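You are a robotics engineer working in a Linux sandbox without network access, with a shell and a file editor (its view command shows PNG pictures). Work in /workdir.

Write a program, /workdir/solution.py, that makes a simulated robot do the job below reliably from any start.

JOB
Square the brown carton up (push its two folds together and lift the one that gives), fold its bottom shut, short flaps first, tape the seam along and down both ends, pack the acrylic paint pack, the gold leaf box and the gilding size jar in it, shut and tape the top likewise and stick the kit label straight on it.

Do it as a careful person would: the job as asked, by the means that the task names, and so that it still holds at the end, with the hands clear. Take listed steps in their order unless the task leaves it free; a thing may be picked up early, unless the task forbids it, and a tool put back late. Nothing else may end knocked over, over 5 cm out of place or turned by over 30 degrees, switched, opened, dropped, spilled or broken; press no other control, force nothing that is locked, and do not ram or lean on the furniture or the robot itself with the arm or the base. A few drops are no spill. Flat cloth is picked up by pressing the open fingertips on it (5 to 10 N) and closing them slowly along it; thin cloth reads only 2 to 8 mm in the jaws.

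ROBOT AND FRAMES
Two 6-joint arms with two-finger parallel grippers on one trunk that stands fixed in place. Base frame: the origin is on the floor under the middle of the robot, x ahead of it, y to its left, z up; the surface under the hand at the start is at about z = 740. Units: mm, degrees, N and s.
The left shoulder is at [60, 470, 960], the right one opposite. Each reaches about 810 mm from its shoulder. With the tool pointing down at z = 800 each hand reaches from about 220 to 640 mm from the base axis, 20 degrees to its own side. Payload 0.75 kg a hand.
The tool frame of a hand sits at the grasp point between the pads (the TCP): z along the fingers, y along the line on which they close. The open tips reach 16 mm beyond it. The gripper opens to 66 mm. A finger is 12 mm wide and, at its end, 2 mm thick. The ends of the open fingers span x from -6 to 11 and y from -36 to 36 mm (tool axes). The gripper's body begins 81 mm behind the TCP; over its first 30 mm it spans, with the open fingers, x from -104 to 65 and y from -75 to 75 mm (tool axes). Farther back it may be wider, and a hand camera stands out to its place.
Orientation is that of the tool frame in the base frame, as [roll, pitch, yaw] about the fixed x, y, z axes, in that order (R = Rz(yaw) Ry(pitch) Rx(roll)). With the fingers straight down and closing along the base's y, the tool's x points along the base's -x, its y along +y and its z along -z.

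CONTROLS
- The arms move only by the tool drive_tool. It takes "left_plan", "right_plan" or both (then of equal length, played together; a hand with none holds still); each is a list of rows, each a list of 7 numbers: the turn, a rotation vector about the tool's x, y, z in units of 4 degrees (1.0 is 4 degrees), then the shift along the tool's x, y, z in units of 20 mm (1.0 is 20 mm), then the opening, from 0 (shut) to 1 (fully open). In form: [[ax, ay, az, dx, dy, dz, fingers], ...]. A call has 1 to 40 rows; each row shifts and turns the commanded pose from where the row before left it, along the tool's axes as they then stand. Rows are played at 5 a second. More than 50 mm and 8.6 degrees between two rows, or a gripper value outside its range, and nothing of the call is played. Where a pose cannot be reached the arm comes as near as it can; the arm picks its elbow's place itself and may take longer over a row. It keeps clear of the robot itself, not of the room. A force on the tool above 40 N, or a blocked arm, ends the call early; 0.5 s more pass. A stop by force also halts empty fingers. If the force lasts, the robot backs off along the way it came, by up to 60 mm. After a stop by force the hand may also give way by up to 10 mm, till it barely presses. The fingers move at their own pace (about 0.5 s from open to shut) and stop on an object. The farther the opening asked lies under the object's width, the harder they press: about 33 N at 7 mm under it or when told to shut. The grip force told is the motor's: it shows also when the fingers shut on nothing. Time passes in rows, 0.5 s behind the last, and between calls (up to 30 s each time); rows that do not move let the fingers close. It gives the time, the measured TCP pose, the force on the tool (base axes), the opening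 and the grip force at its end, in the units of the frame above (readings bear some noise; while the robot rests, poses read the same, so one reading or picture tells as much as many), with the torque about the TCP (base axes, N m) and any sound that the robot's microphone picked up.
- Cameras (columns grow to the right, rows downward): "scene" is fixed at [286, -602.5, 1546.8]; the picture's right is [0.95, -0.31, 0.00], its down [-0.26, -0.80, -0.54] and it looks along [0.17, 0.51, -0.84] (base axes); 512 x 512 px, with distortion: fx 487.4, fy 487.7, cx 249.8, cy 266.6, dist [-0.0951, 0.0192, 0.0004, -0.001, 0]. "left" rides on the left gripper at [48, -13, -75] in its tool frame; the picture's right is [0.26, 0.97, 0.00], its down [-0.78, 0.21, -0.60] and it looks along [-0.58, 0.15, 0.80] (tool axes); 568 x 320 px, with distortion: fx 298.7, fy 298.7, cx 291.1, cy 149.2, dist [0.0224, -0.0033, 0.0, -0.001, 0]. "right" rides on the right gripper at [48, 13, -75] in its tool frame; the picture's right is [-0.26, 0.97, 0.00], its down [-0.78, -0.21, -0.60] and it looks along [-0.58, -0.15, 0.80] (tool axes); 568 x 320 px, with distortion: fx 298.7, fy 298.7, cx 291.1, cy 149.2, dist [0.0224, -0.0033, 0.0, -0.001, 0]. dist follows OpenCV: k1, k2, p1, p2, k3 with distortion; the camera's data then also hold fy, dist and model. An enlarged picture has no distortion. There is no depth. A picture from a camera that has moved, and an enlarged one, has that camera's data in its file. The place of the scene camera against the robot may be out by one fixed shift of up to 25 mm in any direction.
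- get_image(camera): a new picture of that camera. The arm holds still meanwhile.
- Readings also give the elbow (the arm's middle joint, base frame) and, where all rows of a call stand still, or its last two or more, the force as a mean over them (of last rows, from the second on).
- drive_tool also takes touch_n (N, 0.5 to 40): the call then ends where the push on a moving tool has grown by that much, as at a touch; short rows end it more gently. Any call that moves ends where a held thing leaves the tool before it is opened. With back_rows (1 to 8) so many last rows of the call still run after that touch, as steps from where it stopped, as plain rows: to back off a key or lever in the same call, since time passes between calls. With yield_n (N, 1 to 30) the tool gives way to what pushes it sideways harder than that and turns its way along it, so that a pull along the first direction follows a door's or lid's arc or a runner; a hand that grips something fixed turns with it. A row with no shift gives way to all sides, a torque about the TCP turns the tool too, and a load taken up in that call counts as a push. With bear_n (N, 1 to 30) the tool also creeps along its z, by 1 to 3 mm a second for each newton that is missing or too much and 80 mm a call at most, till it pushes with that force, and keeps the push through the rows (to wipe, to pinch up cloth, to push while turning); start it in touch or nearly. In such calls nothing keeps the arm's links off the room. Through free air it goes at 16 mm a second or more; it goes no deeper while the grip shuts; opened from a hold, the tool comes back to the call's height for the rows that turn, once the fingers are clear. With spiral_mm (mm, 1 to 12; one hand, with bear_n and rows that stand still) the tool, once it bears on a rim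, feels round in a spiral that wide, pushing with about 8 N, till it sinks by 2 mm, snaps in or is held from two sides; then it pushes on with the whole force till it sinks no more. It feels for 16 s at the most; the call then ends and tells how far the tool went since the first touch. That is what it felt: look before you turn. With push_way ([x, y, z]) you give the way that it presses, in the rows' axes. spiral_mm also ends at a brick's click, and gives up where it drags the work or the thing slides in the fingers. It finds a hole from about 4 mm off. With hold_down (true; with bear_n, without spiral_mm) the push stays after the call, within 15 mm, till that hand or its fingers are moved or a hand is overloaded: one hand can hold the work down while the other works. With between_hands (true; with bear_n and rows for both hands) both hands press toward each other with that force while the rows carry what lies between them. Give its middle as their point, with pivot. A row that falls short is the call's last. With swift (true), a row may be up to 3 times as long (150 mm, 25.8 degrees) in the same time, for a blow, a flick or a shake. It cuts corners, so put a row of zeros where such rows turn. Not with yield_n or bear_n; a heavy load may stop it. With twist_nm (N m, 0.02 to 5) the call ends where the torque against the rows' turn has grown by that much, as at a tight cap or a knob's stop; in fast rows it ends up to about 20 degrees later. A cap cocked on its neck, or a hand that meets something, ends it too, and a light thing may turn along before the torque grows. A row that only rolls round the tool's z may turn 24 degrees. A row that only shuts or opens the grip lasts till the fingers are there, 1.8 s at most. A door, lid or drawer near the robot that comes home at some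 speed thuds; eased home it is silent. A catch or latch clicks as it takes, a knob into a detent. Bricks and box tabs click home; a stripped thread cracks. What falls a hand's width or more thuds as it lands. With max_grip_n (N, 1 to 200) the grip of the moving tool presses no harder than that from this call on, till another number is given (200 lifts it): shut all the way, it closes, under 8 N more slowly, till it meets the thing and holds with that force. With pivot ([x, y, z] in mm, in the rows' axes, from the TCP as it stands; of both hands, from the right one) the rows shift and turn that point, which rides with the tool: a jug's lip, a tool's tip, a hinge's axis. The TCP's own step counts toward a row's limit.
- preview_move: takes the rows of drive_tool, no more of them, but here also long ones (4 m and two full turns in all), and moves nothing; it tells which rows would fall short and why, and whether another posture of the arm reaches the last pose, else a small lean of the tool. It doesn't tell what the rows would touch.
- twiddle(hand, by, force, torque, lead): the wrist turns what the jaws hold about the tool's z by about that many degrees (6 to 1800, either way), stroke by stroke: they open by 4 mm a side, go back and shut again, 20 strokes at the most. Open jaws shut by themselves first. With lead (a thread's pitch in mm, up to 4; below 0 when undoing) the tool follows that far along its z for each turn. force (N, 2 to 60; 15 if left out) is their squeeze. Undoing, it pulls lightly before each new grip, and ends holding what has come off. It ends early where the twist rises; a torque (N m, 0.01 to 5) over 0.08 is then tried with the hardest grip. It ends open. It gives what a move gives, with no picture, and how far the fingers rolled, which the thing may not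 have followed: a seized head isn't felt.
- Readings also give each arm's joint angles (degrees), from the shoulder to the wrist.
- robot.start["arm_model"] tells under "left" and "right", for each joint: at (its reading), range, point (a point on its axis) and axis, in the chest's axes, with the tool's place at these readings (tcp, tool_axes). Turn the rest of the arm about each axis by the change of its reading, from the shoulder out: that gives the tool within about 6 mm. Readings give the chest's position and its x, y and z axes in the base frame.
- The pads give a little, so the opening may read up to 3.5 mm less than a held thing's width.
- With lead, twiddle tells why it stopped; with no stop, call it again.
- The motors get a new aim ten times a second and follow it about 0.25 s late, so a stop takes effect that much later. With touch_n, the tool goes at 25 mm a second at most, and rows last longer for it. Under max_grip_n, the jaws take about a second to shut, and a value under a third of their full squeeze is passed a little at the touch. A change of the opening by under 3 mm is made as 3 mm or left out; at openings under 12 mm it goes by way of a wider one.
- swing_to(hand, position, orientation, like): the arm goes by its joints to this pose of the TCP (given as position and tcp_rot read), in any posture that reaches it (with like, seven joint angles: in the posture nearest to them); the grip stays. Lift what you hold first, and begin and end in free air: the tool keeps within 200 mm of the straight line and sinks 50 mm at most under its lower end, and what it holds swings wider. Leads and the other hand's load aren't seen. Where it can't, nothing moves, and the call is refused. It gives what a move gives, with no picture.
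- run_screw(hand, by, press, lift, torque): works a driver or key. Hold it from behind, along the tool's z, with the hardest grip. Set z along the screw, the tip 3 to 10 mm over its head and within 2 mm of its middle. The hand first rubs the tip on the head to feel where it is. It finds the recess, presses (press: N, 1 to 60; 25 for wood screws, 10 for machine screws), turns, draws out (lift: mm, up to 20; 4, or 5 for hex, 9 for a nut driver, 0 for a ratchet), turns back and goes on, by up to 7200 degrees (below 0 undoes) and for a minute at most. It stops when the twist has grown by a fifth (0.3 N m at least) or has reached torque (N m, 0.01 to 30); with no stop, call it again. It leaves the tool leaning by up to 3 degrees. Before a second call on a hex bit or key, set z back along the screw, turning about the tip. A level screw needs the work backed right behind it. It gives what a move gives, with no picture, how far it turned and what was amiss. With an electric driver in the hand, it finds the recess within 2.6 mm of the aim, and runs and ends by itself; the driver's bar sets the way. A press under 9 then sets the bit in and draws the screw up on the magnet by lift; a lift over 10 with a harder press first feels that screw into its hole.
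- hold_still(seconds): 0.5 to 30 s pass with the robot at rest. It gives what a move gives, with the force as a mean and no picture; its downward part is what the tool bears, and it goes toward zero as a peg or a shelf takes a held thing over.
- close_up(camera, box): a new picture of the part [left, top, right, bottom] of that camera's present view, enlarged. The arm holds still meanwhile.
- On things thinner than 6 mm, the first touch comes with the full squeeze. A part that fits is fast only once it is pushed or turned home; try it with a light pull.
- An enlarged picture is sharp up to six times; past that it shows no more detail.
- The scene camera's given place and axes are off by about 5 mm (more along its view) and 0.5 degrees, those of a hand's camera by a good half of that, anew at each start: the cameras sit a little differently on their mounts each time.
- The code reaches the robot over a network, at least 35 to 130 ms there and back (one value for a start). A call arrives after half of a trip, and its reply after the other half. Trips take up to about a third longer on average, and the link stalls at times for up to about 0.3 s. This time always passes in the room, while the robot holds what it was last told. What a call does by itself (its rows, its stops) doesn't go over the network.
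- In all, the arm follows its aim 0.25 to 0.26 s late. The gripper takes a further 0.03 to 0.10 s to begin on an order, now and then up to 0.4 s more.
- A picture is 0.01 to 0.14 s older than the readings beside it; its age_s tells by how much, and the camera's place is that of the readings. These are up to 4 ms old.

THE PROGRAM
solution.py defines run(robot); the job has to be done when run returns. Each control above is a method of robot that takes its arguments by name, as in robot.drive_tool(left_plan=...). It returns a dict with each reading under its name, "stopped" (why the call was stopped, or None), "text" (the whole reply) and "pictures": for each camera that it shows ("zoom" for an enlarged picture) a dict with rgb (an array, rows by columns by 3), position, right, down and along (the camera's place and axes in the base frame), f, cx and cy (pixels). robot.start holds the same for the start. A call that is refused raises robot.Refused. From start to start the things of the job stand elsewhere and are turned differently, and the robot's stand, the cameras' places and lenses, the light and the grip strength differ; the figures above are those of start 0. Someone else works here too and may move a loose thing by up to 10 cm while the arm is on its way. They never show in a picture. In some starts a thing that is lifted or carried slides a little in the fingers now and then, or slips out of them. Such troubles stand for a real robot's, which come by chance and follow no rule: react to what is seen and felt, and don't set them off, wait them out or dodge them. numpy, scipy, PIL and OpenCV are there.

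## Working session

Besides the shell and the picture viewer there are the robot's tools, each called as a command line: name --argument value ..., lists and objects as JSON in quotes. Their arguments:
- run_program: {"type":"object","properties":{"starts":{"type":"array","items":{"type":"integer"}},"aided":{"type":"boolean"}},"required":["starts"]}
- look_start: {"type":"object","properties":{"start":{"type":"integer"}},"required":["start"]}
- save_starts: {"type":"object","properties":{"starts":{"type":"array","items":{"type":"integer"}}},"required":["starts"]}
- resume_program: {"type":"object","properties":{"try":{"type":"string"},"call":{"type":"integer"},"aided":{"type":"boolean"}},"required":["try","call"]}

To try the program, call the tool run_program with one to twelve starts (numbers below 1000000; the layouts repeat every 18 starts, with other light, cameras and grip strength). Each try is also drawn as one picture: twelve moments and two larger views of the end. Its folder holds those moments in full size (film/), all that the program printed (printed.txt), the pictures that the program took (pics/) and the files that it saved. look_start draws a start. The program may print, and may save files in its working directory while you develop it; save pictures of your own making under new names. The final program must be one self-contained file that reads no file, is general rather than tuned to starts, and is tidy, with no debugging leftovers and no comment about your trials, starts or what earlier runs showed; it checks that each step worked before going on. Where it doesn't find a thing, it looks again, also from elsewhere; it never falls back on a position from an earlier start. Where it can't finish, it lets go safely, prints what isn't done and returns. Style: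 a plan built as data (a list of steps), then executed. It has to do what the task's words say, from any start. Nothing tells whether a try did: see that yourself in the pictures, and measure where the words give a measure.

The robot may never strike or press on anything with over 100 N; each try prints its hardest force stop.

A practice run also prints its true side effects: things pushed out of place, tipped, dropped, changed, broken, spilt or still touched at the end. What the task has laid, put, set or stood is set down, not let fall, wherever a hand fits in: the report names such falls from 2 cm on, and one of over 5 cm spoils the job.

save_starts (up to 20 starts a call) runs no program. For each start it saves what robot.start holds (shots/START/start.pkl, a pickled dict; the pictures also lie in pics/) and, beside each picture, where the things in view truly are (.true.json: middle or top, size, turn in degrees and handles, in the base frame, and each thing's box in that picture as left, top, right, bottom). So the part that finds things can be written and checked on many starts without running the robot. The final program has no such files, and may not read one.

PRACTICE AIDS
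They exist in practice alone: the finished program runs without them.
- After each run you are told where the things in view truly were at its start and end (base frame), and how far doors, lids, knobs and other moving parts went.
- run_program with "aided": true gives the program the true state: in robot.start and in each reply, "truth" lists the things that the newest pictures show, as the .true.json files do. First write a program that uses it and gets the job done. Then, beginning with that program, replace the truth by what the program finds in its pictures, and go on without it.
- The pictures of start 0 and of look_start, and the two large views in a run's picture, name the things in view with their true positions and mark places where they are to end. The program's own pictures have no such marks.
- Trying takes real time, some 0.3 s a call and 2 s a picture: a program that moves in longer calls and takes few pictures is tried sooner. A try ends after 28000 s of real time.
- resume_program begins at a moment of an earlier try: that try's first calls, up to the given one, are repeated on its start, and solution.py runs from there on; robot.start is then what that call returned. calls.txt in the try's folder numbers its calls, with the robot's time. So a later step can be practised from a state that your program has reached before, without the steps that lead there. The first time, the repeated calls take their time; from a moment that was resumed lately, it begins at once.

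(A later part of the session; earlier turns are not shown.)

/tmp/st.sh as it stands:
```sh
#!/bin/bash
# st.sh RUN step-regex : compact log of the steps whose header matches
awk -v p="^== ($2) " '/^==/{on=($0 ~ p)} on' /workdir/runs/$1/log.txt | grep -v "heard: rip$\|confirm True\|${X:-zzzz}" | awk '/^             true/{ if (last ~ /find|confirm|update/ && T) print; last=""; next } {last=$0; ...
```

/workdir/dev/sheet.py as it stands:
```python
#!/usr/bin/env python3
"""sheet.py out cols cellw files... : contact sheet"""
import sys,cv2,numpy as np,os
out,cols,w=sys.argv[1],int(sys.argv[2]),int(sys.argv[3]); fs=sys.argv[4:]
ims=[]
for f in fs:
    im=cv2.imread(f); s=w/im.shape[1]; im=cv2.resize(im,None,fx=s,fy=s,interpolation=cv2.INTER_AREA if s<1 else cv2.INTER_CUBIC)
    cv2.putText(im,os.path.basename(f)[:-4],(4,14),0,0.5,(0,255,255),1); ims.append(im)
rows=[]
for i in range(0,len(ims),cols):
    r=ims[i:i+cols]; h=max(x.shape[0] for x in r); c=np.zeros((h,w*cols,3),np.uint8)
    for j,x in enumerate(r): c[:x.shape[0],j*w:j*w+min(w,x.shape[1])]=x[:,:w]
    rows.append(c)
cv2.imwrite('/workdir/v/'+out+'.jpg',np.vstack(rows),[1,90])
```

```bash
cd /workdir/src; cat dev_log.py; sed -n 1,70p dev_common.py | cut -c1-220
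```

```text
# ---- logging and checkpoints
CFG = json.load(open('/workdir/src/cfg.json'))
STRENGTH={}; T0=time.time(); LOGF = open('log.txt','w'); NCALL=[0]; LAST={}; TRUTH={}
def log(*a): LOGF.write(' '.join(map(str,a))+'\n'); LOGF.flush()
_call=Rig.call
def call(self,control,**k):
    if NCALL[0]==CFG.get('calls'): NCALL[0]+=1; raise Enough()
    NCALL[0]+=1; r=_call(self,control,**k); LAST.update(r)
    for h in('left','right'): STRENGTH[h]=max(STRENGTH.get(h,0),r.get(h+'_grip_force',0))
    for t in r.get('truth') or []:
        if r.get('pictures'): TRUTH[t['name']]=FRESH[t['name']]=t
    for l in r['text'].split('\n'):
        if l.startswith('heard'): log('     ',l)
    if r.get('stopped'): log('      STOP',r['stopped'])
    return r
Rig.call=call
def status(a):
    e=invert(a.target)@a.pose
    return f"{a.name[0]} {origin(a.pose).round().astype(int)} e{origin(a.pose)-origin(a.target)} r{np.linalg.norm(turn_of(e)):.1f} F{np.round(LAST.get(a.name+'_force',[0])).astype(int)} w{a.width:.1f}"+(f' q{a.joints.round().astype(int)} dq{(a.joints-a.row[:6]).round().astype(int)}' if CFG.get('q') else '')
_play=Rig.play
def play(self,*legs,**o):
    if legs[0].name in CFG.get('split',[]) and len(legs[0].stretches)>CFG.get('chunk',1):
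        k=CFG.get('chunk',1)
        for i in range(0,len(legs[0].stretches),k):
            play(self,*(l._replace(stretches=l.stretches[i:i+k]) for l in legs),**o)
        return
    try: _play(self,*legs,**o)
    finally:
        if legs[0].name not in CFG.get('mute',['near','leave','in','shut','open','above','up']): log(f"  {NCALL[0]:4d} {legs[0].name:8s}",' | '.join(status(l.arm) for l in legs))
    if legs[0].name in CFG.get('snap',[]) : snap(self,legs[0].name)
Rig.play=play
def snap(rig,tag):
    if 'zoom' in CFG and tag not in('carton','items'): r=rig.call('close_up',camera='scene',box=CFG['zoom']); im=r['pictures']['zoom']
    else: r=rig.call('get_image',camera='scene'); im=r['pictures']['scene']
    cv2.imwrite(f'snap_{NCALL[0]:04d}_{tag}.jpg',im['rgb'][...,::-1])
    if r.get('truth'):
        c=true_carton(r['truth'])
        if rig.right.load.weight==GUN_WEIGHT: log('       gun',true_roller(r['truth']))
        log('       true',*([[t['centre'],t.get('yaw'),t.get('tilt')] for t in r['truth'] if t['name'] in CFG['watch']] if 'watch' in CFG else [show(c) if c else None]))
        for a in rig.arms:
            for t in r['truth']:
                if a.load.weight and t['name'] in CFG.get('watch',[]) and 'carton' not in t['name']: log('       in hand',place(invert(a.pose),place(GAUGE[0],t['centre'])))
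    for h in CFG.get('hands',[]): cv2.imwrite(f'snap_{NCALL[0]:04d}_{tag}_{h}.jpg',rig.call('get_image',camera=h)['pictures'][h]['rgb'][...,::-1])
    return r
_swing=Rig.swing
def swing(self,arm,j):
    if np.abs(arm.joints[:3]-j[:3]).max()>.1 and abs(abs(j[4])-BENT)>.01: log('      swing',arm.name,arm.joints,j)
    _swing(self,arm,j)
Rig.swing=swing
def enc(v):
    if isinstance(v,(Carton,Thing)): return ('@',type(v).__name__,{k:enc(x) for k,x in v.__dict__.items()})
    if isinstance(v,Box): return ('@','Box',v._asdict())
    if isinstance(v,list): return [enc(x) for x in v]
    return v
def dec(v):
    if isinstance(v,tuple) and v and isinstance(v[0],str) and v[0]=='@': return globals()[v[1]](**{k:dec(x) for k,x in v[2].items() if k!='spot'})
    if isinstance(v,list): return [dec(x) for x in v]
    return v
def cameras(E): return [E.fixed,*E.hands.values()]
def state(job):
    arms={a.name:{k:(v.__dict__ if k=='load' else v) for k,v in a.__dict__.items()} for a in job.rig.arms}
    return dict(n=NCALL[0],arms=arms,scene={k:enc(v) for k,v in job.scene.__dict__.items()},cams=[(c.error,c.mount,c.table_tone) for c in cameras(job.eyes)],truth=TRUTH,gauge=GAUGE[0])
def save_state(job,name): pickle.dump(state(job),open(name,'wb'))
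def load_state(job,name):
    S=pickle.load(open(name,'rb')); NCALL[0]=S['n']; TRUTH.update(S['truth']); GAUGE[0]=S['gauge']
    for a in job.rig.arms:
        for k,v in S['arms'][a.name].items(): setattr(a,k,Load(**v) if k=='load' else v)
    for k,v in S['scene'].items(): setattr(job.scene,k,dec(v))
    for a,b in zip(job.scene.items,Scene().items): a.across=b.across
    for c,v in zip(cameras(job.eyes),S['cams']): c.error,c.mount,c.table_tone=v
GAUGE=[np.eye(4)]; FRESH={}
def versus(thing):
    if thing.pose is None: return 'none'
    if isinstance(thing,Carton):
        t=true_carton(FRESH.values())
        if t is None: return show(thing)
        t=t.at(GAUGE[0]@t.pose); return show(thing)+'\n             true '+show(t)
    n={'tape gun':'red tape gun','label feeder':'kit label'}.get(thing.name,thing.name); c=origin(thing.boxes()[0].pose if n=='kit label' else thing.pose); s=f'{thing.name} {c[:2]} {heading(thing.pose):.0f}'
    t=FRESH.get(n)
    if t and n!='leaflet': s+=f" err {(c-place(GAUGE[0],t['centre']))[:2]} {wrap(heading(thing.pose)-t['yaw']-90*(n=='kit label')-heading(GAUGE[0]),180) if thing.turns else 0:.1f}"
    return s
FITS=[]; SHOTS=[]
_P=Picture.__init__
def _pinit(s,camera,shot,body):
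    _P(s,camera,shot,body); s.shot=shot; s.n=NCALL[0]
    if CFG.get('rec'): pickle.dump(dict(cam=camera.name,shot=shot,body=body,read=s.read),open(f'p{NCALL[0]:04d}.pkl','wb'))
Picture.__init__=_pinit
_refine=Eyes.refine
def refine(s,thing,pictures,*a,**k): r=_refine(s,thing,pictures,*a,**k); FITS.append((r,pictures,s.surroundings(thing))); return r
Eyes.refine=refine
def spy(name):
    old=getattr(Eyes,name)
    def new(s,thing,*a,**k):
        FITS.clear(); FRESH.clear(); n=NCALL[0]; r='raised'
        try: r=old(s,thing,*a,**k); return r
        finally:
            if FITS:
                last=[f for f in FITS if f[1] is FITS[-1][1]]; b=max(last,key=lambda f:f[0].fit.score); f=b[0].fit
                log(f'    {n:4d} {name} {r} [{f.matched}/{f.shown} d{f.doubt:.1f} n{len(FITS)} p{len(b[1])}]',versus(thing))
                cv2.imwrite(f'look_{n:04d}_{name}.jpg',strip([draw(p,b[0].thing.boxes(),b[2]) for p in b[1][-4:]]))
    setattr(Eyes,name,new)
spy('find'); spy('confirm'); spy('update')
JOB=[]
_ji=Job.__init__
def ji(s,r): _ji(s,r); JOB.append(s)
Job.__init__=ji
def seam_frame(): return invert(top_of(JOB[0].scene.carton)@shift(z=CARD/2))
def true_roller(truth):
    for t in truth:
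        if 'tape gun' in t['name']:
            f=lambda p: place(seam_frame(),place(GAUGE[0],p)); c,h=f(t['centre']),f(t['handles'][0])
            s2=azimuth((c-h)[[0,2]])+np.degrees(math.atan2(17.5,93)); r=c[[0,2]]+141*vec(cos(s2),sin(s2))-50*vec(sin(s2),-cos(s2))
            return f'true slant {s2:.0f} roller [{r[0]:.0f} {c[1]+1.5*(c[1]-h[1]):.0f} {r[1]:.0f}]'
_ih=Eyes.in_hand
def in_hand(s,thing,arm,grip):
    FRESH.clear(); n=NCALL[0]; g=s.glance; P=[]; s.glance=lambda *a:(P.extend(g(*a)),P)[1]
    r=_ih(s,thing,arm,grip); del s.glance; F=seam_frame()
    log(f'    {n:4d} in_hand [{r.fit.matched}/{r.fit.shown} p{len(P)}]',r.fit.values,'nominal',place(F@arm.pose@invert(grip),ROLLER).round(),'seen',place(F@r.thing.pose,ROLLER).round(),true_roller(FRESH.values()))
    cv2.imwrite(f'look_{n:04d}_inhand.jpg',strip([draw(p,r.thing.boxes(),BACKDROP) for p in P]))
    return r
Eyes.in_hand=in_hand
_survey=Eyes.survey
def survey(s):
    _survey(s); FRESH.update(TRUTH); t=true_carton(TRUTH.values())
    if t: GAUGE[0]=s.scene.carton.pose@invert(tidy(t).pose)
    log('    edges',s.scene.near_edge,s.scene.left_edge,'gauge',place(GAUGE[0],(400,-100,740))-(400,-100,740),f'{heading(GAUGE[0]):.1f}','offs',*(a.offsets for a in s.rig.arms))
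    for th in s.scene.things(): log('      ',versus(th).split('\n')[0])
Eyes.survey=survey
_cal=Eyes.calibrate
def calibrate(s,*a): r=_cal(s,*a); log('    calibrated',r.fit.matched,r.fit.shown,len(a[1])); return r
Eyes.calibrate=calibrate
class Enough(Exception): pass
def run(robot):
    import traceback,builtins
    first=CFG.get('first',0)
    if CFG.get('from'): robot.start['pictures']=pickle.load(open(f"/workdir/runs/{CFG['from']}/start.pkl",'rb'))['pictures']
    pickle.dump(dict(robot.start),open('start.pkl','wb'))
    job=Job(robot); count=[0]
    if CFG.get('from'): load_state(job,f"/workdir/runs/{CFG['from']}/ck{first:02d}.pkl")
    def say(*a):
        log('!!',*a); builtins.print(*a)
        if 'Setback' in a[0]:
            snap(job.rig,'setback'); count[0]+=1
            if count[0]>CFG.get('setbacks',99): raise Enough()
    globals()['print']=say
    def wrapped(i,step):
        def do(job): log(f'== {i} {step.name} (call {NCALL[0]}, t {LAST.get("time",0):.0f}, real {time.time()-T0:.0f})'); step.do(job)
        def check(job):
            r=step.check(job)
            if r and not os.path.exists(f'ck{i+1:02d}.pkl'): save_state(job,f'ck{i+1:02d}.pkl')
            return r
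        return step._replace(do=do,check=check)
    try:
        plan=[wrapped(i,s) for i,s in enumerate(PLAN)][first:CFG.get('upto',99)]
        for step in work_through(job,plan): print('Not done:',step.name)
        if 'experiment' in globals(): experiment(job)
        log('end',NCALL[0],STRENGTH,f'real {time.time()-T0:.0f}'); save_state(job,'ck99.pkl')
    except Enough: log('enough')
    except Exception:
        log(traceback.format_exc(limit=-4)); snap(job.rig,'fail')


# ============================================================ development overlay
import json, glob, pickle, sys, types, time, os
np.set_printoptions(precision=1, suppress=True, linewidth=220)
EDGE = [210,300,215,230,278,275,275,272,245,280,278,215,280,235,272,262,282,245]
LEFT_EDGE = [440,500,470,365,450,490,500,500,480,420,500,370,380,430,370,400,500,480]
LEAF = [685,775,605,680,730,725,728,690,695,755,735,655,728,690,728,712,675,690]
HUB = [(478,-527,22),(554,-472,38),(495,-405,27),(466,-470,-12),(522,-499,11),(569,-372,23),(519,-466,17),(546,-341,3),(487,-438,13),(535,-567,-8),(532,-430,29),(461,-646,-1),(519,-550,12),(455,-503,10),(566,-594,2),(504
CAL = {8:{'right':vec(-0.45,-0.49,0.79,0.71,-0.83,-1.02),'left':vec(-0.82,-0.12,0.14,2.3,0.44,1.24)},13:{'right':vec(-0.52,-0.89,1.04,0.73,-0.91,-0.36),'left':vec(0.55,0.19,-0.46,-3.3,2.12,1.6)}}
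WALLS = ('front','right','back','left')
def kabsch(P,Q):
    a,b=P.mean(0),Q.mean(0); U,_,Vt=np.linalg.svd((Q-b).T@(P-a)); T=np.eye(4); T[:3,:3]=U@np.diag([1,1,np.linalg.det(U@Vt)])@Vt; T[:3,3]=b-T[:3,:3]@a
    return T
def true_carton(things, old=None):
    T={t['name']:t for t in things}; g=lambda n:T.get('brown carton'+n)
    an=[t['now'] if w!='back' else 180-t['now'] for w in WALLS[1:] if (t:=g(f' {w} wall'))]
    fl=np.array([[(g(f' {w} {e} flap') or {}).get('now',np.nan) for w in WALLS] for e in('bottom','top')],float)
    if old is not None: fl=np.where(np.isnan(fl),old.flaps,fl)
    c=Carton(np.eye(4),an[0] if an else (old.shear if old else FLAT),np.nan_to_num(fl)); pan=c.boxes(); P,Q=[],[]
    for i,w in enumerate(WALLS):
        for j,n in enumerate((f' {w} wall' if i else '',f' {w} bottom flap',f' {w} top flap')):
            if g(n): P.append(origin(pan[3*i+j].pose)); Q.append(g(n)['centre'])
    if len(P)<3 or np.linalg.svd(np.array(P)-np.mean(P,0))[1][1]<10: return None
    c.pose=kabsch(np.array(P),np.array(Q,float)); return c
def tidy(c):
    if abs(c.pose[2,2])>.7:
        c=c.upright(); return replace(c,pose=shift(*origin(c.pose))@rot_z(heading(c.pose)))
    if c.pose[2,1]>0:
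        b=c.base; return replace(Carton.lying(shift(*origin(b)[:2],TABLE)@rot_z(heading(b)),c.shear),flaps=c.flaps)
    return c
def foot(t): return shift(*t['centre'][:2],t['foot_top_z'][0])@rot_z(t['yaw'])
def layout_things(n):
    T={}
    for f in glob.glob(f'/workdir/shots/{n}/pics/*.true.json'):
        for t in json.load(open(f))['things']: T[t['name']]=t
    return T
def fill_scene(scene,n):
    T=layout_things(n); t=T.get('brown carton') or dict(centre=[505,-75],yaw=-128)
    scene.carton=Carton.lying(shift(*t['centre'][:2],TABLE)@rot_z(t['yaw']+90),FLAT)
    if 'brown carton' not in T and true_carton(T.values()): scene.carton=tidy(true_carton(T.values()))
    for it in scene.items: it.pose=foot(T[it.name])
    t=T['kit label']; scene.feeder.pose=shift(*t['centre'][:2],TABLE)@rot_z(t['yaw']+90)@shift(26)
    x,y,a=HUB[n]; scene.gun.pose=shift(x,y,TABLE+GUN_HEIGHT)@rot_z(a)@shift(*-ROLL)
    scene.near_edge,scene.left_edge=EDGE[n],LEFT_EDGE[n]; scene.unseen=[]
    scene.leaflet.pose=shift(LEAF[n],-175,TABLE)
def layout_of(start):
    T={t['name']:t for t in start['truth']}; score=[]
    for n in range(18):
        L=layout_things(n); score.append(np.mean([np.linalg.norm(vec(*L[k]['centre'])-T[k]['centre']) for k in T if k in L and 'centre' in T[k]]))
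    return int(np.argmin(score))
def show(c):
    if abs(c.pose[2,2])>.7:
        c=c.upright(); return f"up {origin(c.pose)} az {heading(c.pose):.1f} tilt {np.degrees(np.arccos(min(1,c.pose[2,2]))):.0f} sh {c.shear:.0f} fl {c.flaps[0].round()} {c.flaps[1].round()}"
    return f"ly {origin(c.pose)} x {c.pose[:3,0]*100} z {c.pose[:3,2]*100} sh {c.shear:.0f} fl {np.abs(c.flaps).max(1).round()}"

def draw(p,boxes,others,scale=1.):
    im=cv2.undistort(p.shot['rgb'],p.lens,vec(*p.shot.get('dist',[0]*5)))[...,::-1].copy(); im[p.shown<.5,0]=np.minimum(im[p.shown<.5,0],200)+40
    im=cv2.resize(im,None,fx=scale,fy=scale,interpolation=cv2.INTER_CUBIC)
    o=outline_of(boxes,origin(p.pose),4,others); pts=place(invert(p.pose),o.on(boxes)); n=o.normals@p.pose[:3,:3]
    for c in set(o.colours):
        k=o.colours==c; off,found,vis=p.find_edges(c,pts[k],n[k],4)
        for uv,a,f,v in zip(p.pixels(pts[k]),off,found,vis):
            if v: cv2.circle(im,tuple((((uv+.5)*scale-.5)*16).round().astype(int).tolist()),24,(0,255,0) if f and abs(a)<3 else (0,255,255) if f else (0,0,255),-1,cv2.LINE_AA,4)
    return im
def strip(ims,h=320): return np.hstack([cv2.resize(i,(int(i.shape[1]*h/i.shape[0]),h),interpolation=cv2.INTER_AREA) for i in ims])
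```

```bash
cd /workdir; ls runs | tail -8; X="heard" W=170 /tmp/st.sh 093_start73 '3|4|5|6|7' | head -90
```

```text
091_start56
092_start56
093_start72
093_start73
093_start74
093_start76
093_start77
093_start78
== 3 square the carton up (call 118, t 292)
 STOP stopped in row 6 (left hand): the held thing left the tool; the commanded pose is now the measured one
 133 lift l [475 88 835] e[0 0 0] r0.0 F[-5 5 -1] w26.7
!! Setback at 'square the carton up': a move was stopped: stopped in row 6 (left hand): the held thing left the tool; the commanded pose is now the measured one
 true ly [422.2 -231.3 773.8] x [-0.9 -100 0.2] z [-100 0.9 0.1] sh 24 fl [0 0]
 136 find None [63/65 d1.0 n1 p2] gold leaf box [473.5 84.3] -33 err [-0 -3.9] -1.0
 138 find None [153/155 d0.9 n1 p3] ly [419.3 -228.1 773.6] x [-0.4 -100 0] z [-100 0.4 0] sh 24 fl [0 1]
 141 find None [152/154 d0.9 n1 p3] ly [419.2 -228 773.6] x [-0.3 -100 0] z [-100 0.3 0] sh 24 fl [1 1]
 144 find None [152/155 d0.9 n1 p3] ly [419.4 -227.9 773.5] x [-0.3 -100 0] z [-100 0.3 0] sh 24 fl [1 1]
== 3 square the carton up (call 147, t 317)
 160 lift l [476 88 837] e[1.7 1.4 -0.7] r0.3 F[0 0 -5] w50.2
 167 down l [386 417 760] e[1.2 0.4 1.2] r0.3 F[-2 1 5] w49.9
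 168 open l [386 416 758] e[1 -0.6 -0.5] r0.6 F[2 -1 4] w58.6
 169 find None [39/41 d1.1 n1 p2] gold leaf box [387.4 418.8] -1 err [0.9 -0.9] -1.3
 187 down l [422 -45 740] e[1.8 2.1 -1] r0.3 F[-9 12 7] w0.0 | r [420 -386 798] e[1.4 -2.2 0.1] r0.5 F[2 0 3] w49.9
 188 touch l [423 -48 741] e[3 4.7 -1] r0.0 F[-9 13 8] w0.0 | r [419 -385 797] e[0.5 -1.7 -1.1] r0.3 F[0 0 2] w29.8
 189 lift l [419 -53 741] e[-1.2 0.2 -0.8] r0.7 F[6 -5 -3] w0.0 | r [421 -256 887] e[1.8 -0.4 0.9] r0.4 F[-7 -5 0] w42.2
 190 hold r [421 -256 886] e[1.9 0.2 0.1] r0.5 F[-4 -4 5] w41.9
 192 bend r [419 -163 844] e[-0.9 -0.6 -1] r0.5 F[-6 -6 1] w62.6
 194 find None [244/248 d0.7 n38 p3] ly [409.4 -103.6 782.5] x [-7.3 -99.7 0] z [-99.7 7.3 0] sh 31 fl [0 1]
!! Setback at 'square the carton up': it has not worked
 true ly [413 -106.8 783.1] x [-8.1 -99.7 -0.2] z [-99.7 8.1 -0.3] sh 32 fl [1 0]
 209 find None [262/269 d0.7 n1 p3] ly [409.4 -103.7 782.6] x [-7.3 -99.7 0] z [-99.7 7.3 0] sh 31 fl [1 1]
 212 find None [254/259 d0.7 n1 p3] ly [409.6 -103.6 782.5] x [-7.3 -99.7 0] z [-99.7 7.3 0] sh 31 fl [1 1]
 215 find None [252/255 d0.7 n1 p3] ly [409.8 -103.4 782.3] x [-7.3 -99.7 0] z [-99.7 7.3 0] sh 31 fl [2 1]
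== 3 square the carton up (call 218, t 442)
 232 lift l [418 235 836] e[-1.8 -1.8 2] r0.3 F[0 0 -6] w51.1
 236 down l [535 417 756] e[-0.4 0 1.2] r0.4 F[3 -1 5] w51.1
 237 open l [534 417 753] e[-1.3 -0.3 -0.7] r0.4 F[-1 0 3] w60.8
 238 find None [49/49 d1.1 n1 p2] acrylic paint pack [536.4 417.7] -2 err [-0.2 0] -2.0
 258 down l [426 74 741] e[3.3 1.6 -0.7] r0.8 F[-1 2 4] w0.0 | r [398 -255 815] e[-0.7 -0.5 -1.1] r0.4 F[-5 -3 4] w48.7
 259 touch l [426 74 741] e[4 7.4 -0.8] r1.1 F[-9 11 10] w0.0 | r [399 -254 815] e[0.3 0 -1] r0.5 F[-3 -2 2] w30.4
 260 lift l [426 70 741] e[3.8 3.9 -0.6] r0.7 F[1 1 6] w0.0 | r [406 -133 887] e[-1.6 2.4 0.6] r0.3 F[-7 -8 3] w40.0
 261 hold r [406 -133 887] e[-1.9 3.1 0.5] r0.4 F[-6 -6 5] w39.7
 263 bend r [412 -40 848] e[-2.1 2.2 3.3] r0.3 F[-6 -7 3] w62.6
 265 find None [122/132 d0.9 n1 p3] ly [411.3 -42.2 818.2] x [-8.7 -99.6 0] z [-99.6 8.7 0] sh 85 fl [1 1]
== 4 stand it bottom up (call 268, t 526)
 281 take l [391 68 841] e[-2.3 -2.8 -1.1] r0.4 F[-4 9 5] w45.9 | r [372 -147 843] e[-2.2 3.6 0.5] r0.4 F[-3 -7 5] w48.0
 282 move l [354 -56 895] e[0.2 0.2 0.8] r0.3 F[-7 14 6] w45.9 | r [482 -232 900] e[-2.4 3.5 5.5] r0.4 F[7 -6 5] w47.7
 284 find None [207/214 d1.0 n1 p3] up [398.1 -156.7 866.5] az 125.9 tilt 0 sh 90 fl [3 3 -2 -0] [-0 0 2 0]
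== 5 fold the short bottom flaps (call 287, t 565)
 300 fold l [346 -110 894] e[0.6 -1 3.2] r0.4 F[9 -17 3] w0.0 | r [424 -217 890] e[-2.8 4.3 -0.7] r0.7 F[0 3 5] w0.0
 302 find None [264/317 d1.0 n32 p3] up [397.8 -156.6 866.5] az 126.4 tilt 0 sh 89 fl [2 76 -0 76] [-1 2 2 -1]
== 6 fold the long bottom flaps (call 310, t 626)
 324 press r [418 -142 910] e[0.5 -0.4 2.4] r0.9 F[2 1 4] w65.7
 327 fold l [327 -104 935] e[-0.4 -0.6 3.9] r1.0 F[1 -2 3] w3.1
 328 update None [102/112 d1.9 n1 p3] up [398.5 -156.5 866.5] az 126.1 tilt 0 sh 89 fl [-0 88 76 88] [-1 2 2 -0]
 337 fold r [472 -207 944] e[1.2 1 4.6] r0.2 F[2 1 4] w3.1
 338 update None [90/98 d2.6 n1 p3] up [398.5 -156.5 866.5] az 126.1 tilt 0 sh 89 fl [66 88 45 88] [-1 2 2 -0]
 348 catch l [356 -113 952] e[-4.4 -5.5 7.8] r1.4 F[1 -6 8] w66.0
 350 press l [353 -109 929] e[-10.6 -3.4 3.4] r1.3 F[1 -4 12] w53.6
 350 find None [87/96 d1.1 n1 p3] up [403.6 -148.1 866.5] az 123.7 tilt 0 sh 88 fl [90 90 90 90] [-1 2 1 -1]
== 7 tape the bottom (call 353, t 705)
 365 lift r [527 -532 854] e[-1 1.3 -5.5] r0.8 F[0 0 -10] w21.7
 372 seat r [393 -309 1063] e[0.2 -1.2 -3.6] r0.6 F[-8 -4 -8] w21.7
 373 round r [517 -298 1051] e[0.2 -0.1 0.2] r0.4 F[-7 -1 -5] w21.7
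 373 update None [41/48 d2.9 n18 p2] up [403.6 -148.1 866.5] az 123.7 tilt 0 sh 88 fl [90 90 90 90] [-1 2 1 -1]
 375 in_hand [63/118 p3] [1.3 0.6 -0.6 -0.1 -1.4 -0.4] nominal [-141 1 -36] seen [-140 -2 -36] true slant -84 roller [-139 -3 -34]
 380 start r [445 -190 1105] e[23.5 -29.6 0.6] r5.1 F[4 -13 -4] w30.1
 388 press l [419 -66 925] e[0.6 0.3 -1.1] r0.9 F[3 -2 16] w0.0
 388 update None [71/87 d2.6 n18 p2] up [403.6 -148.1 866.5] az 123.7 tilt 0 sh 88 fl [90 90 90 90] [-1 2 1 -1]
 390 in_hand [56/126 p3] [1.4 -1.3 6.1 0.7 7 -5.9] nominal [-7 1 16] seen [-24 21 12] true slant -106 roller [-42 11 13]
 396 finish r [333 25 1061] e[6.2 -4.5 -0.3] r1.6 F[1 18 -1] w23.6
 gun true slant -112 roller [147 -1 -32]
 true up [388.3 -141.3 866.2] az 116.9 tilt 0 sh 91 fl [90 90 88 90] [1 0 2 0]
 403 down r [529 -534 761] e[0.8 -0.5 1.1] r0.4 F[-5 2 4] w21.7
 404 open r [529 -535 758] e[0.6 -1.3 -0.8] r0.4 F[-6 3 3] w31.9
 406 find None [102/111 d1.2 n1 p2] up [383.2 -136.8 866.5] az 118.1 tilt 0 sh 90 fl [90 90 90 90] [-1 2 2 -1]
 412 find None [226/234 d0.9 n1 p3] up [383.1 -136.8 866.5] az 117.6 tilt 0 sh 91 fl [90 90 90 90] [-0 2 3 -1]
end 415 {'left': 21.5, 'right': 21.6} real 906
```

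```bash
cd /workdir; X="heard: rip" W=170 /tmp/st.sh 093_start78 '3|4|5|6|7' | grep -v "find None.*ly \[" | cut -c1-160 | head -120
```

```text
== 3 square the carton up (call 115, t 302)
 127 down l [371 -42 742] e[-1.6 -0.4 0] r0.3 F[-5 8 6] w0.0 | r [395 -384 786] e[1.9 -1.6 1.1] r0.5 F[2 -1 3] w49.4
 128 touch l [373 -45 742] e[-0.3 2.6 0.4] r0.4 F[-7 13 9] w0.0 | r [393 -384 785] e[0.5 -0.8 0.2] r0.5 F[0 0 3] w29.4
 129 lift l [372 -48 742] e[-0.7 -0.3 0.6] r0.4 F[4 -3 -2] w0.0 | r [385 -250 889] e[-0.1 -0.1 2.8] r0.4 F[-7 -4 1] w38.6
 130 hold r [385 -249 888] e[-0.2 1.5 2.1] r0.3 F[-4 -5 6] w38.6
 132 bend r [379 -158 843] e[-0.7 -1.2 -1.3] r0.4 F[-6 -7 1] w62.6
!! Setback at 'square the carton up': it has not worked
 true ly [373.5 -114.2 784] x [3.8 -99.9 -0.3] z [-99.9 -3.8 0] sh 32 fl [0 0]
== 3 square the carton up (call 158, t 395)
 176 down l [368 64 741] e[2.4 0.6 -0] r0.1 F[-5 7 7] w0.0 | r [380 -262 819] e[-1 0.3 -1.1] r0.4 F[-6 -2 3] w51.7
 177 touch l [369 61 742] e[3.1 4.5 0.1] r0.4 F[-9 13 12] w0.0 | r [381 -261 819] e[0.3 0.7 -1.1] r0.4 F[-7 -2 2] w30.2
 178 lift l [370 59 742] e[4.1 2.1 0.1] r0.2 F[-1 7 11] w0.0 | r [374 -144 887] e[-1.6 1.5 0.9] r0.7 F[-5 -8 2] w40.3
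 179 hold r [374 -143 887] e[-1.7 2.9 0.7] r0.4 F[-2 -4 6] w40.0
 181 bend r [369 -50 846] e[-2 1.5 1.1] r0.4 F[-6 -8 2] w62.6
== 4 stand it bottom up (call 195, t 472)
 212 take l [339 61 843] e[-1.6 -1.6 0.6] r0.2 F[-3 8 3] w47.7 | r [346 -157 842] e[-0.4 2.5 -0.4] r0.5 F[-5 -7 5] w48.7
 213 move l [325 -40 896] e[0.5 0.7 1.7] r0.5 F[-7 13 6] w48.0 | r [453 -219 896] e[-2 1.3 1.5] r0.3 F[-2 -6 5] w48.6
 214 find None [413/444 d0.7 n2 p3] up [368.6 -142.2 866.5] az 126.6 tilt 0 sh 89 fl [1 2 -1 -0] [-0 0 2 -1]
== 5 fold the short bottom flaps (call 224, t 529)
 240 fold l [317 -96 897] e[1.9 -0.2 6.1] r0.6 F[8 -16 2] w0.0 | r [399 -202 893] e[0.8 5.2 2.4] r0.9 F[-2 4 5] w0.0
 242 find None [283/355 d0.8 n19 p3] up [368.9 -142.1 866.5] az 127.1 tilt 0 sh 88 fl [0 76 1 76] [-1 2 2 -1]
== 6 fold the long bottom flaps (call 250, t 600)
 262 press r [390 -126 912] e[0.9 1.1 3.5] r0.4 F[1 1 6] w65.9
 265 fold l [299 -91 934] e[0.2 -0.7 2.4] r0.6 F[0 -2 4] w2.5
 266 update None [109/113 d1.4 n1 p3] up [369.7 -140.8 866.5] az 126.6 tilt 0 sh 89 fl [1 88 76 88] [-0 2 1 -1]
 275 fold r [443 -192 942] e[0.2 -0.1 2.5] r0.5 F[2 0 7] w2.5
 276 update None [70/80 d1.6 n18 p3] up [367.2 -141.5 866.5] az 126.4 tilt 0 sh 90 fl [66 88 45 88] [-0 2 2 -1]
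 283 catch l [325 -97 949] e[-4 -4.1 5.2] r1.0 F[0 -5 8] w65.7
 285 press l [337 -86 930] e[5.3 4 4.3] r0.9 F[5 -6 13] w53.5
 285 find None [179/199 d0.7 n36 p2] up [357.6 -157.4 866.5] az 125.9 tilt 0 sh 91 fl [90 -30 90 90] [-0 2 5 -3]
!! Setback at 'fold the long bottom flaps': it has not worked
 true up [354.5 -160.5 869.1] az 125.0 tilt 2 sh 92 fl [81 90 87 90] [0 0 3 0]
 294 find None [274/306 d0.5 n14 p3] up [361.9 -156.4 866.5] az 126.4 tilt 0 sh 91 fl [90 -30 90 90] [-0 2 2 -2]
 297 find None [266/306 d0.5 n14 p3] up [361.9 -156.8 866.5] az 126.4 tilt 0 sh 91 fl [90 -29 90 90] [-0 2 2 -2]
== 5 fold the short bottom flaps (call 300, t 707)
 314 fold l [324 -113 919] e[15.2 -3.2 27.8] r3.8 F[9 -12 9] w0.0 | r [393 -207 919] e[1.8 14.9 28.6] r4.0 F[-5 3 30] w0.0
 316 find None [125/137 d1.2 n18 p3] up [373.5 -175.1 866.5] az 129.2 tilt 0 sh 89 fl [90 76 52 76] [-0 2 1 -1]
 319 find None [125/136 d1.2 n1 p3] up [373.6 -175 866.5] az 129.1 tilt 0 sh 89 fl [90 76 52 76] [-0 2 1 -1]
== 6 fold the long bottom flaps (call 322, t 762)
 341 fold l [301 -125 933] e[0.1 0.9 2] r0.6 F[1 -2 3] w2.2
 341 update None [74/80 d2.5 n1 p3] up [373.6 -175 866.5] az 129.1 tilt 0 sh 89 fl [90 88 76 88] [-0 2 1 -1]
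!! Setback at 'fold the long bottom flaps': the jaws have missed a flap
 true up [372.7 -170.6 876] az 134.1 tilt 5 sh 92 fl [47 89 79 89] [0 0 0 0]
 353 find None [365/413 d0.6 n23 p3] up [343.6 -121.8 866.5] az 119.7 tilt 0 sh 90 fl [90 88 76 88] [-0 2 1 -1]
== 4 stand it bottom up (call 363, t 830)
 379 take l [289 -26 895] e[0.5 -0.2 0.4] r0.7 F[-4 8 2] w46.8 | r [397 -215 894] e[-1.7 3 -0.1] r0.2 F[8 -5 -7] w48.2
 380 move l [304 -54 895] e[-0.3 1.6 0.2] r0.6 F[-5 11 6] w46.8 | r [432 -231 896] e[-3 4.2 1.6] r0.9 F[-4 -6 3] w48.2
 381 find None [293/312 d0.7 n19 p3] up [367.5 -140.8 866.5] az 126.5 tilt 0 sh 89 fl [90 88 76 88] [0 2 1 -1]
 391 find None [294/311 d0.7 n1 p3] up [367.5 -140.8 866.5] az 126.5 tilt 0 sh 89 fl [90 88 76 88] [1 2 1 -1]
 394 find None [294/311 d0.7 n1 p3] up [367.5 -140.8 866.5] az 126.5 tilt 0 sh 89 fl [90 88 76 88] [2 2 1 -1]
== 7 tape the bottom (call 397, t 885)
 404 catch l [322 -97 951] e[-7.3 -4.9 7.3] r1.5 F[-1 -3 6] w65.7
 405 press l [323 -82 910] e[-9.4 7.4 -15.6] r3.3 F[-2 0 3] w52.2
 405 update None [235/256 d0.8 n18 p3] up [399.7 -112.5 866.5] az 118.0 tilt 0 sh 90 fl [90 88 76 88] [1 2 -0 -1]
!! Setback at 'tape the bottom': no room or reach to tape the seam
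 true up [398.4 -117.1 866.3] az 117.7 tilt 0 sh 90 fl [47 106 47 87] [0 0 -1 0]
 411 find None [268/293 d0.7 n14 p3] up [399.8 -112.9 866.5] az 118.1 tilt 0 sh 90 fl [90 88 50 88] [1 2 -0 -1]
== 4 stand it bottom up (call 414, t 916)
 430 take l [350 -13 894] e[2 1.9 -0.6] r0.6 F[-6 11 5] w47.2 | r [449 -207 892] e[-2.7 3.7 -2.7] r0.7 F[10 -4 -6] w48.0
 431 move l [307 -53 894] e[2 2.4 -0.7] r0.6 F[-6 12 5] w47.0 | r [432 -231 894] e[-3.4 3.5 -0.1] r0.8 F[-6 -6 4] w48.2
 434 find None [248/256 d0.8 n19 p3] up [366 -144.9 866.5] az 126.8 tilt 0 sh 90 fl [90 88 50 88] [1 2 1 -0]
 444 find None [248/254 d0.8 n1 p3] up [366.3 -145 866.5] az 126.7 tilt 0 sh 90 fl [90 88 48 88] [1 2 1 0]
 447 find None [243/251 d0.8 n1 p3] up [366.3 -145.2 866.5] az 126.7 tilt 0 sh 90 fl [90 88 48 88] [1 2 1 0]
== 6 fold the long bottom flaps (call 450, t 968)
 466 fold l [293 -95 933] e[-2.9 -1.9 1.9] r0.7 F[1 -2 5] w2.2
 466 update None [67/76 d2.6 n14 p3] up [366.3 -145.2 866.5] az 126.7 tilt 0 sh 90 fl [90 88 76 88] [1 2 1 0]
!! Setback at 'fold the long bottom flaps': the jaws have missed a flap
 true up [366.6 -141.4 876.9] az 130.6 tilt 4 sh 92 fl [46 89 78 89] [0 0 0 0]
enough
```

```bash
cd /workdir; python dev/sheet.py a 1 1400 runs/093_start78/look_0285_find.jpg runs/093_start78/look_0294_find.jpg runs/093_start78/look_0353_find.jpg runs/093_start78/look_0444_find.jpg; cat src/s4_1pic.py
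```

```text
# ---------------------------------------------------------------------------- pictures

# Ranges of warmth (red over blue), greenness and lightness: logarithms, less the table's.
COLOURS = {"table": ((-1, .2), (-.11, .11), (-1.1, .35)),
           "card": ((.66, 4), (-.15, .7), (-1.7, 2)),
           "green": ((-1, .8), (.11, 2), (-3, 2)),
           "glossy": ((-1, 4), (-2, 2), (-5, 4)),
           "pale": ((-1, .72), (-.12, .12), (-.6, 3)),
           "white": ((-1, .56), (-.12, .12), (-.1, 3)),
           "red": ((.4, 4), (-2, -.2), (-3, 2)),
           "orange": ((1.2, 4), (-.2, 2), (-3, 2))}
COLOUR_BLUR = vec(.12, .06, .2)
TONES = np.array([(1, 0, -1), (-.5, 1, -.5), (0, 1, 0)], np.float32)


def tones_of(rgb):
    """Warmth, greenness and lightness; a red that is cut off is estimated from green and blue."""
    logs = np.log(cv2.GaussianBlur(rgb.astype(np.float32), (0, 0), .8) + 6)
    red, green, blue = np.moveaxis(logs, -1, 0)
    red[:] = np.where(rgb[..., 0] < 250, red, np.maximum(red, green + .6 * (green - blue)))
    return logs @ TONES.T


class Camera:
    def __init__(self, name, arm, shot):
        self.name, self.arm = name, arm
        self.error = np.zeros(6)        # shift and turn from where it is said to be
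        self.mount = np.eye(4) if arm is None else invert(arm.hand(arm.read)) @ said_pose(shot)
        tones = tones_of(shot["rgb"]).reshape(-1, 3)
        lit = tones[tones[:, 2] > np.percentile(tones[:, 2], 30)]
        self.table_tone = np.median(lit[lit[:, 0] < np.percentile(lit[:, 0], 3) + .15], 0)


def said_pose(shot):
    pose = shift(*shot["position"])
    axes = np.transpose([shot["right"], shot["down"], shot["along"]])
    pose[:3, :3] = Rotation.from_matrix(axes).as_matrix()
    return pose


class Picture:
    """A picture without distortion, in which the robot's own body counts as hidden."""

    def __init__(self, camera, shot, body):
        self.camera, self.said = camera, said_pose(shot)
        self.read = camera.arm.read.copy() if camera.arm else None
        self.lens = np.array([(shot["f"], 0, shot["cx"]),
                              (0, shot.get("fy", shot["f"]), shot["cy"]), (0, 0, 1)])
        straighten = partial(cv2.undistort, cameraMatrix=self.lens,
                             distCoeffs=vec(*shot.get("dist", [0] * 5)))
        self.tones = tones_of(straighten(shot["rgb"])) - camera.table_tone
        self.masks = {}
        shown = np.ones(self.tones.shape[:2], np.uint8)
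        for x, y, z, radius in place_balls(invert(self.pose), body):
            if z > radius + 15:
                size = shot["f"] * (radius + 4 + z / 60) * math.hypot(x, y, z) / z ** 2
                cv2.circle(shown, self.pixels(vec(x, y, z)).round().astype(int), int(size), 0, -1)
        coloured = sum(map(self.mask, ("table", "card", "green", "white"))) > .5
        shown |= coloured & (self.tones[..., 2] > -.8) | (self.mask("red") + self.mask("orange") > .9)
        shown = cv2.morphologyEx(shown, cv2.MORPH_CLOSE, np.ones((5, 5), np.uint8))
        shown &= straighten(np.full_like(shown, 255)) // 255
        self.shown = cv2.erode(shown, np.ones((5, 5), np.uint8), borderValue=0).astype(np.float32)

    @property
    def pose(self):
        arm = self.camera.arm
        said = arm.hand(self.read + arm.offsets) @ self.camera.mount if arm else self.said
        return said @ nudge(self.camera.error)

    def pixels(self, points):
        """Where points, given in the camera's frame, show."""
        return (points / np.maximum(points[..., 2:], 1)) @ self.lens[:2].T

    def mask(self, colour):
        """For each pixel, from 0 to 1, how surely it has that colour."""
        if colour not in self.masks:
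            low, high = np.transpose(COLOURS[colour])
            within = np.minimum(self.tones - low, high - self.tones) / COLOUR_BLUR
            sure = np.clip(.5 + within.min(-1), 0, 1).astype(np.float32)
            self.masks[colour] = sure if colour == "table" else sure * (1 - self.mask("table"))
        return self.masks[colour]

    def sample(self, layer, points):
        """Values of a layer at rows of points, given in the camera's frame."""
        return cv2.remap(layer, self.pixels(points).astype(np.float32), None, cv2.INTER_LINEAR)

    def values(self, layer, points):
        """A layer's value at each of the points; NaN where it is hidden."""
        rows = place(invert(self.pose), points.reshape(-1, 3)).reshape(len(points), -1, 3)
        shown = (self.sample(self.shown, rows) > .9) & (rows[..., 2] > 20)
        return np.where(shown, self.sample(layer, rows), np.nan).reshape(points.shape[:-1])

    def shares(self, colour, points):
        return self.values(self.mask(colour), points)

    def warmth(self, points):
        return self.values(self.tones[..., 0].copy(), points)

    def find_edges(self, colour, points, normals, reach):
        """Along each normal: how far away the colour ends, if it ends there, and if that shows."""
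        def line(offsets):
            return points[:, None] + offsets[..., None] * normals[:, None]

        steps, window = np.linspace(-reach, reach, 41), np.linspace(-4, 4, 17)
        pixel = points[:, 2:] / self.lens[0, 0]
        shown = self.sample(self.shown, line(steps))
        sure = self.sample(self.mask(colour), line(steps))
        offsets = steps[np.cumsum((sure - .5) * shown, 1).argmax(1)]
        for _ in range(2):
            near = line(offsets[:, None] + pixel * window)
            tones = self.sample(self.tones, near) * (1, 1.5, .3)
            outer = tones[:, -3:].mean(1)
            step = tones[:, :3].mean(1) - outer
            mix = np.einsum("nij,nj->ni", tones - outer[:, None], step / (step ** 2).sum(1)[:, None].clip(1e-3))
            offsets = offsets + (mix.clip(0, 1).mean(1) - .5) * 8.5 * pixel[:, 0]
        sure = self.sample(self.mask(colour), near)
        found = (sure[:, :4].mean(1) - sure[:, -4:].mean(1) > .4) & (self.sample(self.shown, near).min(1) > .9)
        return offsets, found, shown[:, 20] > .9


# ---------------------------------------------------------------------------- outlines

SURE, PLAIN = .62, .76      # share of an outline that must match, and that leaves no need to look on
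ENDLESS_TABLE = box_between((-5e3, -5e3, TABLE - 20), (5e3, 5e3, TABLE), "table")
# The surround for a thing whose colours stand out against any background.
BACKDROP = [Box(shift(*side * axis), np.full(3, 15e3), "table") for axis in np.eye(3) for side in (2e4, -2e4)]


def stretched(box):
    """The matrix that stretches the unit box to this one."""
    return box.pose * np.r_[box.half, 1]


@cache
def unit_prism(is_round):
    """Face normals, and first and last points of the edges, of the unit box or cylinder."""
    sides = 24 if is_round else 4
    angles = np.arange(sides) * 360 / sides
    ring = np.c_[cos(angles), sin(angles), np.zeros(sides)]
    corners = place(rot_z(180 / sides), ring) / cos(180 / sides)
    following = np.roll(corners, 1, 0)
    return (np.vstack([ring, Z, -Z]), np.vstack([corners + Z, corners - Z, corners - Z]),
            np.vstack([following + Z, following - Z, corners + Z]))


def first_hits(boxes, eye, points):
    """For the rays from the eye through the points: the box met first (or -1), and how far on."""
    depths = []
    for box in boxes:
        faces, inward = unit_prism(box.is_round)[0], invert(stretched(box))
        start = place(inward, eye)
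        rates = (place(inward, points) - start) @ faces.T + 1e-12
        crossings = (1 - faces @ start) / rates
        enter = np.where(rates < 0, crossings, -np.inf).max(1)
        leave = np.where(rates > 0, crossings, np.inf).min(1)
        depths.append(np.where((enter < leave) & (enter > 0), enter, np.inf))
    return np.where(np.isfinite(np.min(depths, 0)), np.argmin(depths, 0), -1), np.min(depths, 0)


class Outline(NamedTuple):
    """Spots at which a colour ends, each fixed on one of the boxes."""
    owners: np.ndarray
    spots: np.ndarray
    normals: np.ndarray
    colours: np.ndarray

    def on(self, boxes):
        frames = np.array([stretched(box) for box in boxes])[self.owners]
        return np.einsum("nij,nj->ni", frames[:, :3, :3], self.spots) + origin(frames)

    def only(self, keep):
        return Outline(*(column[keep] for column in self))


def outline_of(boxes, eye, width, others, spacing=8):
    """The outline as seen from the eye, where the colour and its surround are `width` wide.

    Only the table among the other boxes counts as a surround, and no other colour may lie behind.
    """
    columns = []
    for index, box in enumerate(boxes):
        _, firsts, lasts = unit_prism(box.is_round)
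        runs = (lasts - firsts) * box.half
        counts = np.round(np.linalg.norm(runs, axis=1) / spacing + .4 * box.is_round).astype(int)
        edges = np.repeat(np.arange(len(runs)), counts)
        shares = (np.arange(len(edges)) - (np.cumsum(counts) - counts)[edges] + .5) / counts[edges]
        spots = firsts[edges] + shares[:, None] * (lasts - firsts)[edges]
        points = place(stretched(box), spots)
        normals = unit(np.cross(runs[edges] @ box.pose[:3, :3].T, points - eye))
        normals *= np.sign(((points - origin(box.pose)) * normals).sum(1))[:, None]
        columns.append((np.full(len(edges), index), spots, normals, np.full(len(edges), box.colour)))
    outline = Outline(*map(np.concatenate, zip(*columns)))
    outline = outline.only(outline.colours != "")
    colours = np.array([box.colour for box in boxes + others] + [""])
    for offset in (.3, -.5, width / 2, width, -width / 2):
        hits, depths = first_hits(boxes + others, eye, outline.on(boxes) + offset * outline.normals)
        own, same = (hits >= 0) & (hits < len(boxes)), colours[hits] == outline.colours
        surround = (colours[hits] == "table") | own & ~same & (depths > .97)
        outline = outline.only(own & same if offset < 0 else surround)
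    behind, _ = first_hits(others, eye, outline.on(boxes) - width / 2 * outline.normals)
    return outline.only(np.isin(colours[len(boxes):][behind], ("", "table")))


class Fit(NamedTuple):
    values: np.ndarray
    matched: int        # spots of the outline that were found where they should be
    shown: int          # spots that were in view
    doubt: float        # of the first two values

    @property
    def share(self):
        return (self.matched + 2) / (self.shown + 4)

    @property
    def score(self):
        return 2 * self.matched - self.shown

    @property
    def sure(self):
        return self.share > SURE and self.doubt < 2.2

    @property
    def plain(self):
        return self.share > PLAIN and self.doubt < 1.3


def fit(pictures, sketch, spread, reaches, others):
    """Values for which the boxes of `sketch(values)` match their outlines in the pictures.

    `spread` says how far each value may be expected to lie from zero.
    """
    free, values = np.flatnonzero(spread), np.zeros(len(spread))
    for reach in reaches:
        trials = []
        for change in [*np.eye(len(spread))[free] * .1, 0]:
            trials.append((sketch(values + change), [invert(picture.pose) for picture in pictures]))
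        boxes = trials[-1][0]
        slopes, offsets, shown = [np.zeros((0, len(free)))], [[]], 0
        for i, picture in enumerate(pictures):
            outline = outline_of(boxes, origin(picture.pose), max(reach, 4), others)
            for colour in set(outline.colours):
                own = outline.only(outline.colours == colour)
                points = np.array([place(views[i], own.on(varied)) for varied, views in trials])
                normals = own.normals @ picture.pose[:3, :3]
                offset, found, visible = picture.find_edges(colour, points[-1], normals, reach)
                slopes.append(((points[:-1] - points[-1]) * normals).sum(-1).T[found] * 10)
                offsets.append(offset[found])
                shown += visible.sum()
        slopes, offsets = np.vstack(slopes), np.concatenate(offsets)
        step, misses = np.zeros(len(free)), offsets
        for scale in np.geomspace(reach, max(reach / 4, 1), 8):
            weights = 1 / (1 + (misses / scale) ** 2) ** 2 / max(reach, 3) ** 2
            doubts = np.linalg.inv((slopes.T * weights) @ slopes + np.diag(spread[free] ** -2.0))
            step = doubts @ ((slopes.T * weights) @ offsets - values[free] / spread[free] ** 2)
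            misses = offsets - slopes @ step
        values[free] += step
    return Fit(values, int((np.abs(misses) < 3).sum()), int(shown),
               math.sqrt(np.linalg.norm(doubts[:2, :2], 2)))


def search(pictures, boxes, others, low, high, turns, grain, count=4):
    """The likeliest motions along the table that bring the boxes onto their outlines.

    The first box's middle is tried between `low` and `high`, turned by up to `turns` either way.
    """
    pivot = origin(boxes[0].pose)
    spots = np.stack(np.meshgrid(*(np.arange(a, b + 1, grain) for a, b in zip(low, high)), pivot[2:]), -1)
    spots = spots.reshape(-1, 3)
    spots = spots[gaps(as_balls(spots[:, None]), [box for box in others if box.colour != "table"]) > 12]
    patches = spots[:, None] + grain * np.array([NOWHERE, X, -X, Y, -Y])
    shares = np.array([picture.shares(boxes[0].colour, patches) for picture in pictures])
    visible = np.isfinite(shares).any(-1)
    likely = ((shares > .5).sum(-1) > 1).sum(0) > visible.sum(0) * .5
    spots, visible = spots[likely], visible[:, likely]
    if not len(spots):
        return []
    radius = max(np.linalg.norm(box.dots(1e3)[:, :2] - pivot[:2], axis=1).max() for box in boxes)
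    angles = np.linspace(-turns, turns, 1 + 2 * math.ceil(math.radians(turns) * radius / grain))
    cells, scores = np.unique(spots // 150, axis=0, return_inverse=True)[1], np.zeros((len(angles), len(spots)))
    for (i, angle), cell in itertools.product(enumerate(angles), set(cells)):
        group = spots[cells == cell]
        turned = [box.moved(shift(*group.mean(0)) @ rot_z(angle) @ shift(*-pivot)) for box in boxes]
        contrasts = [np.zeros((len(group), 0))]
        for picture in itertools.compress(pictures, visible[:, cells == cell].any(1)):
            outline = outline_of(turned, origin(picture.pose), 2 * grain, [ENDLESS_TABLE], 2 * grain)
            for colour in set(outline.colours):
                own = outline.only(outline.colours == colour)
                points = own.on(turned) + (group - group.mean(0))[:, None]
                contrasts.append(picture.shares(colour, points - grain * own.normals)
                                 - picture.shares(colour, points + grain * own.normals))
        contrasts = np.hstack(contrasts)
        scores[i, cells == cell] = np.nansum(contrasts, 1) / (np.isfinite(contrasts).sum(1) + 15)
    motions = []
    while len(motions) < count and scores.max() > .15:
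        i, j = np.unravel_index(scores.argmax(), scores.shape)
        motions.append(shift(*spots[j]) @ rot_z(angles[i]) @ shift(*-pivot))
        scores[np.ix_(np.abs(angles - angles[i]) < 25, np.linalg.norm(spots - spots[j], axis=1) < 3 * grain)] = 0
    return motions
```

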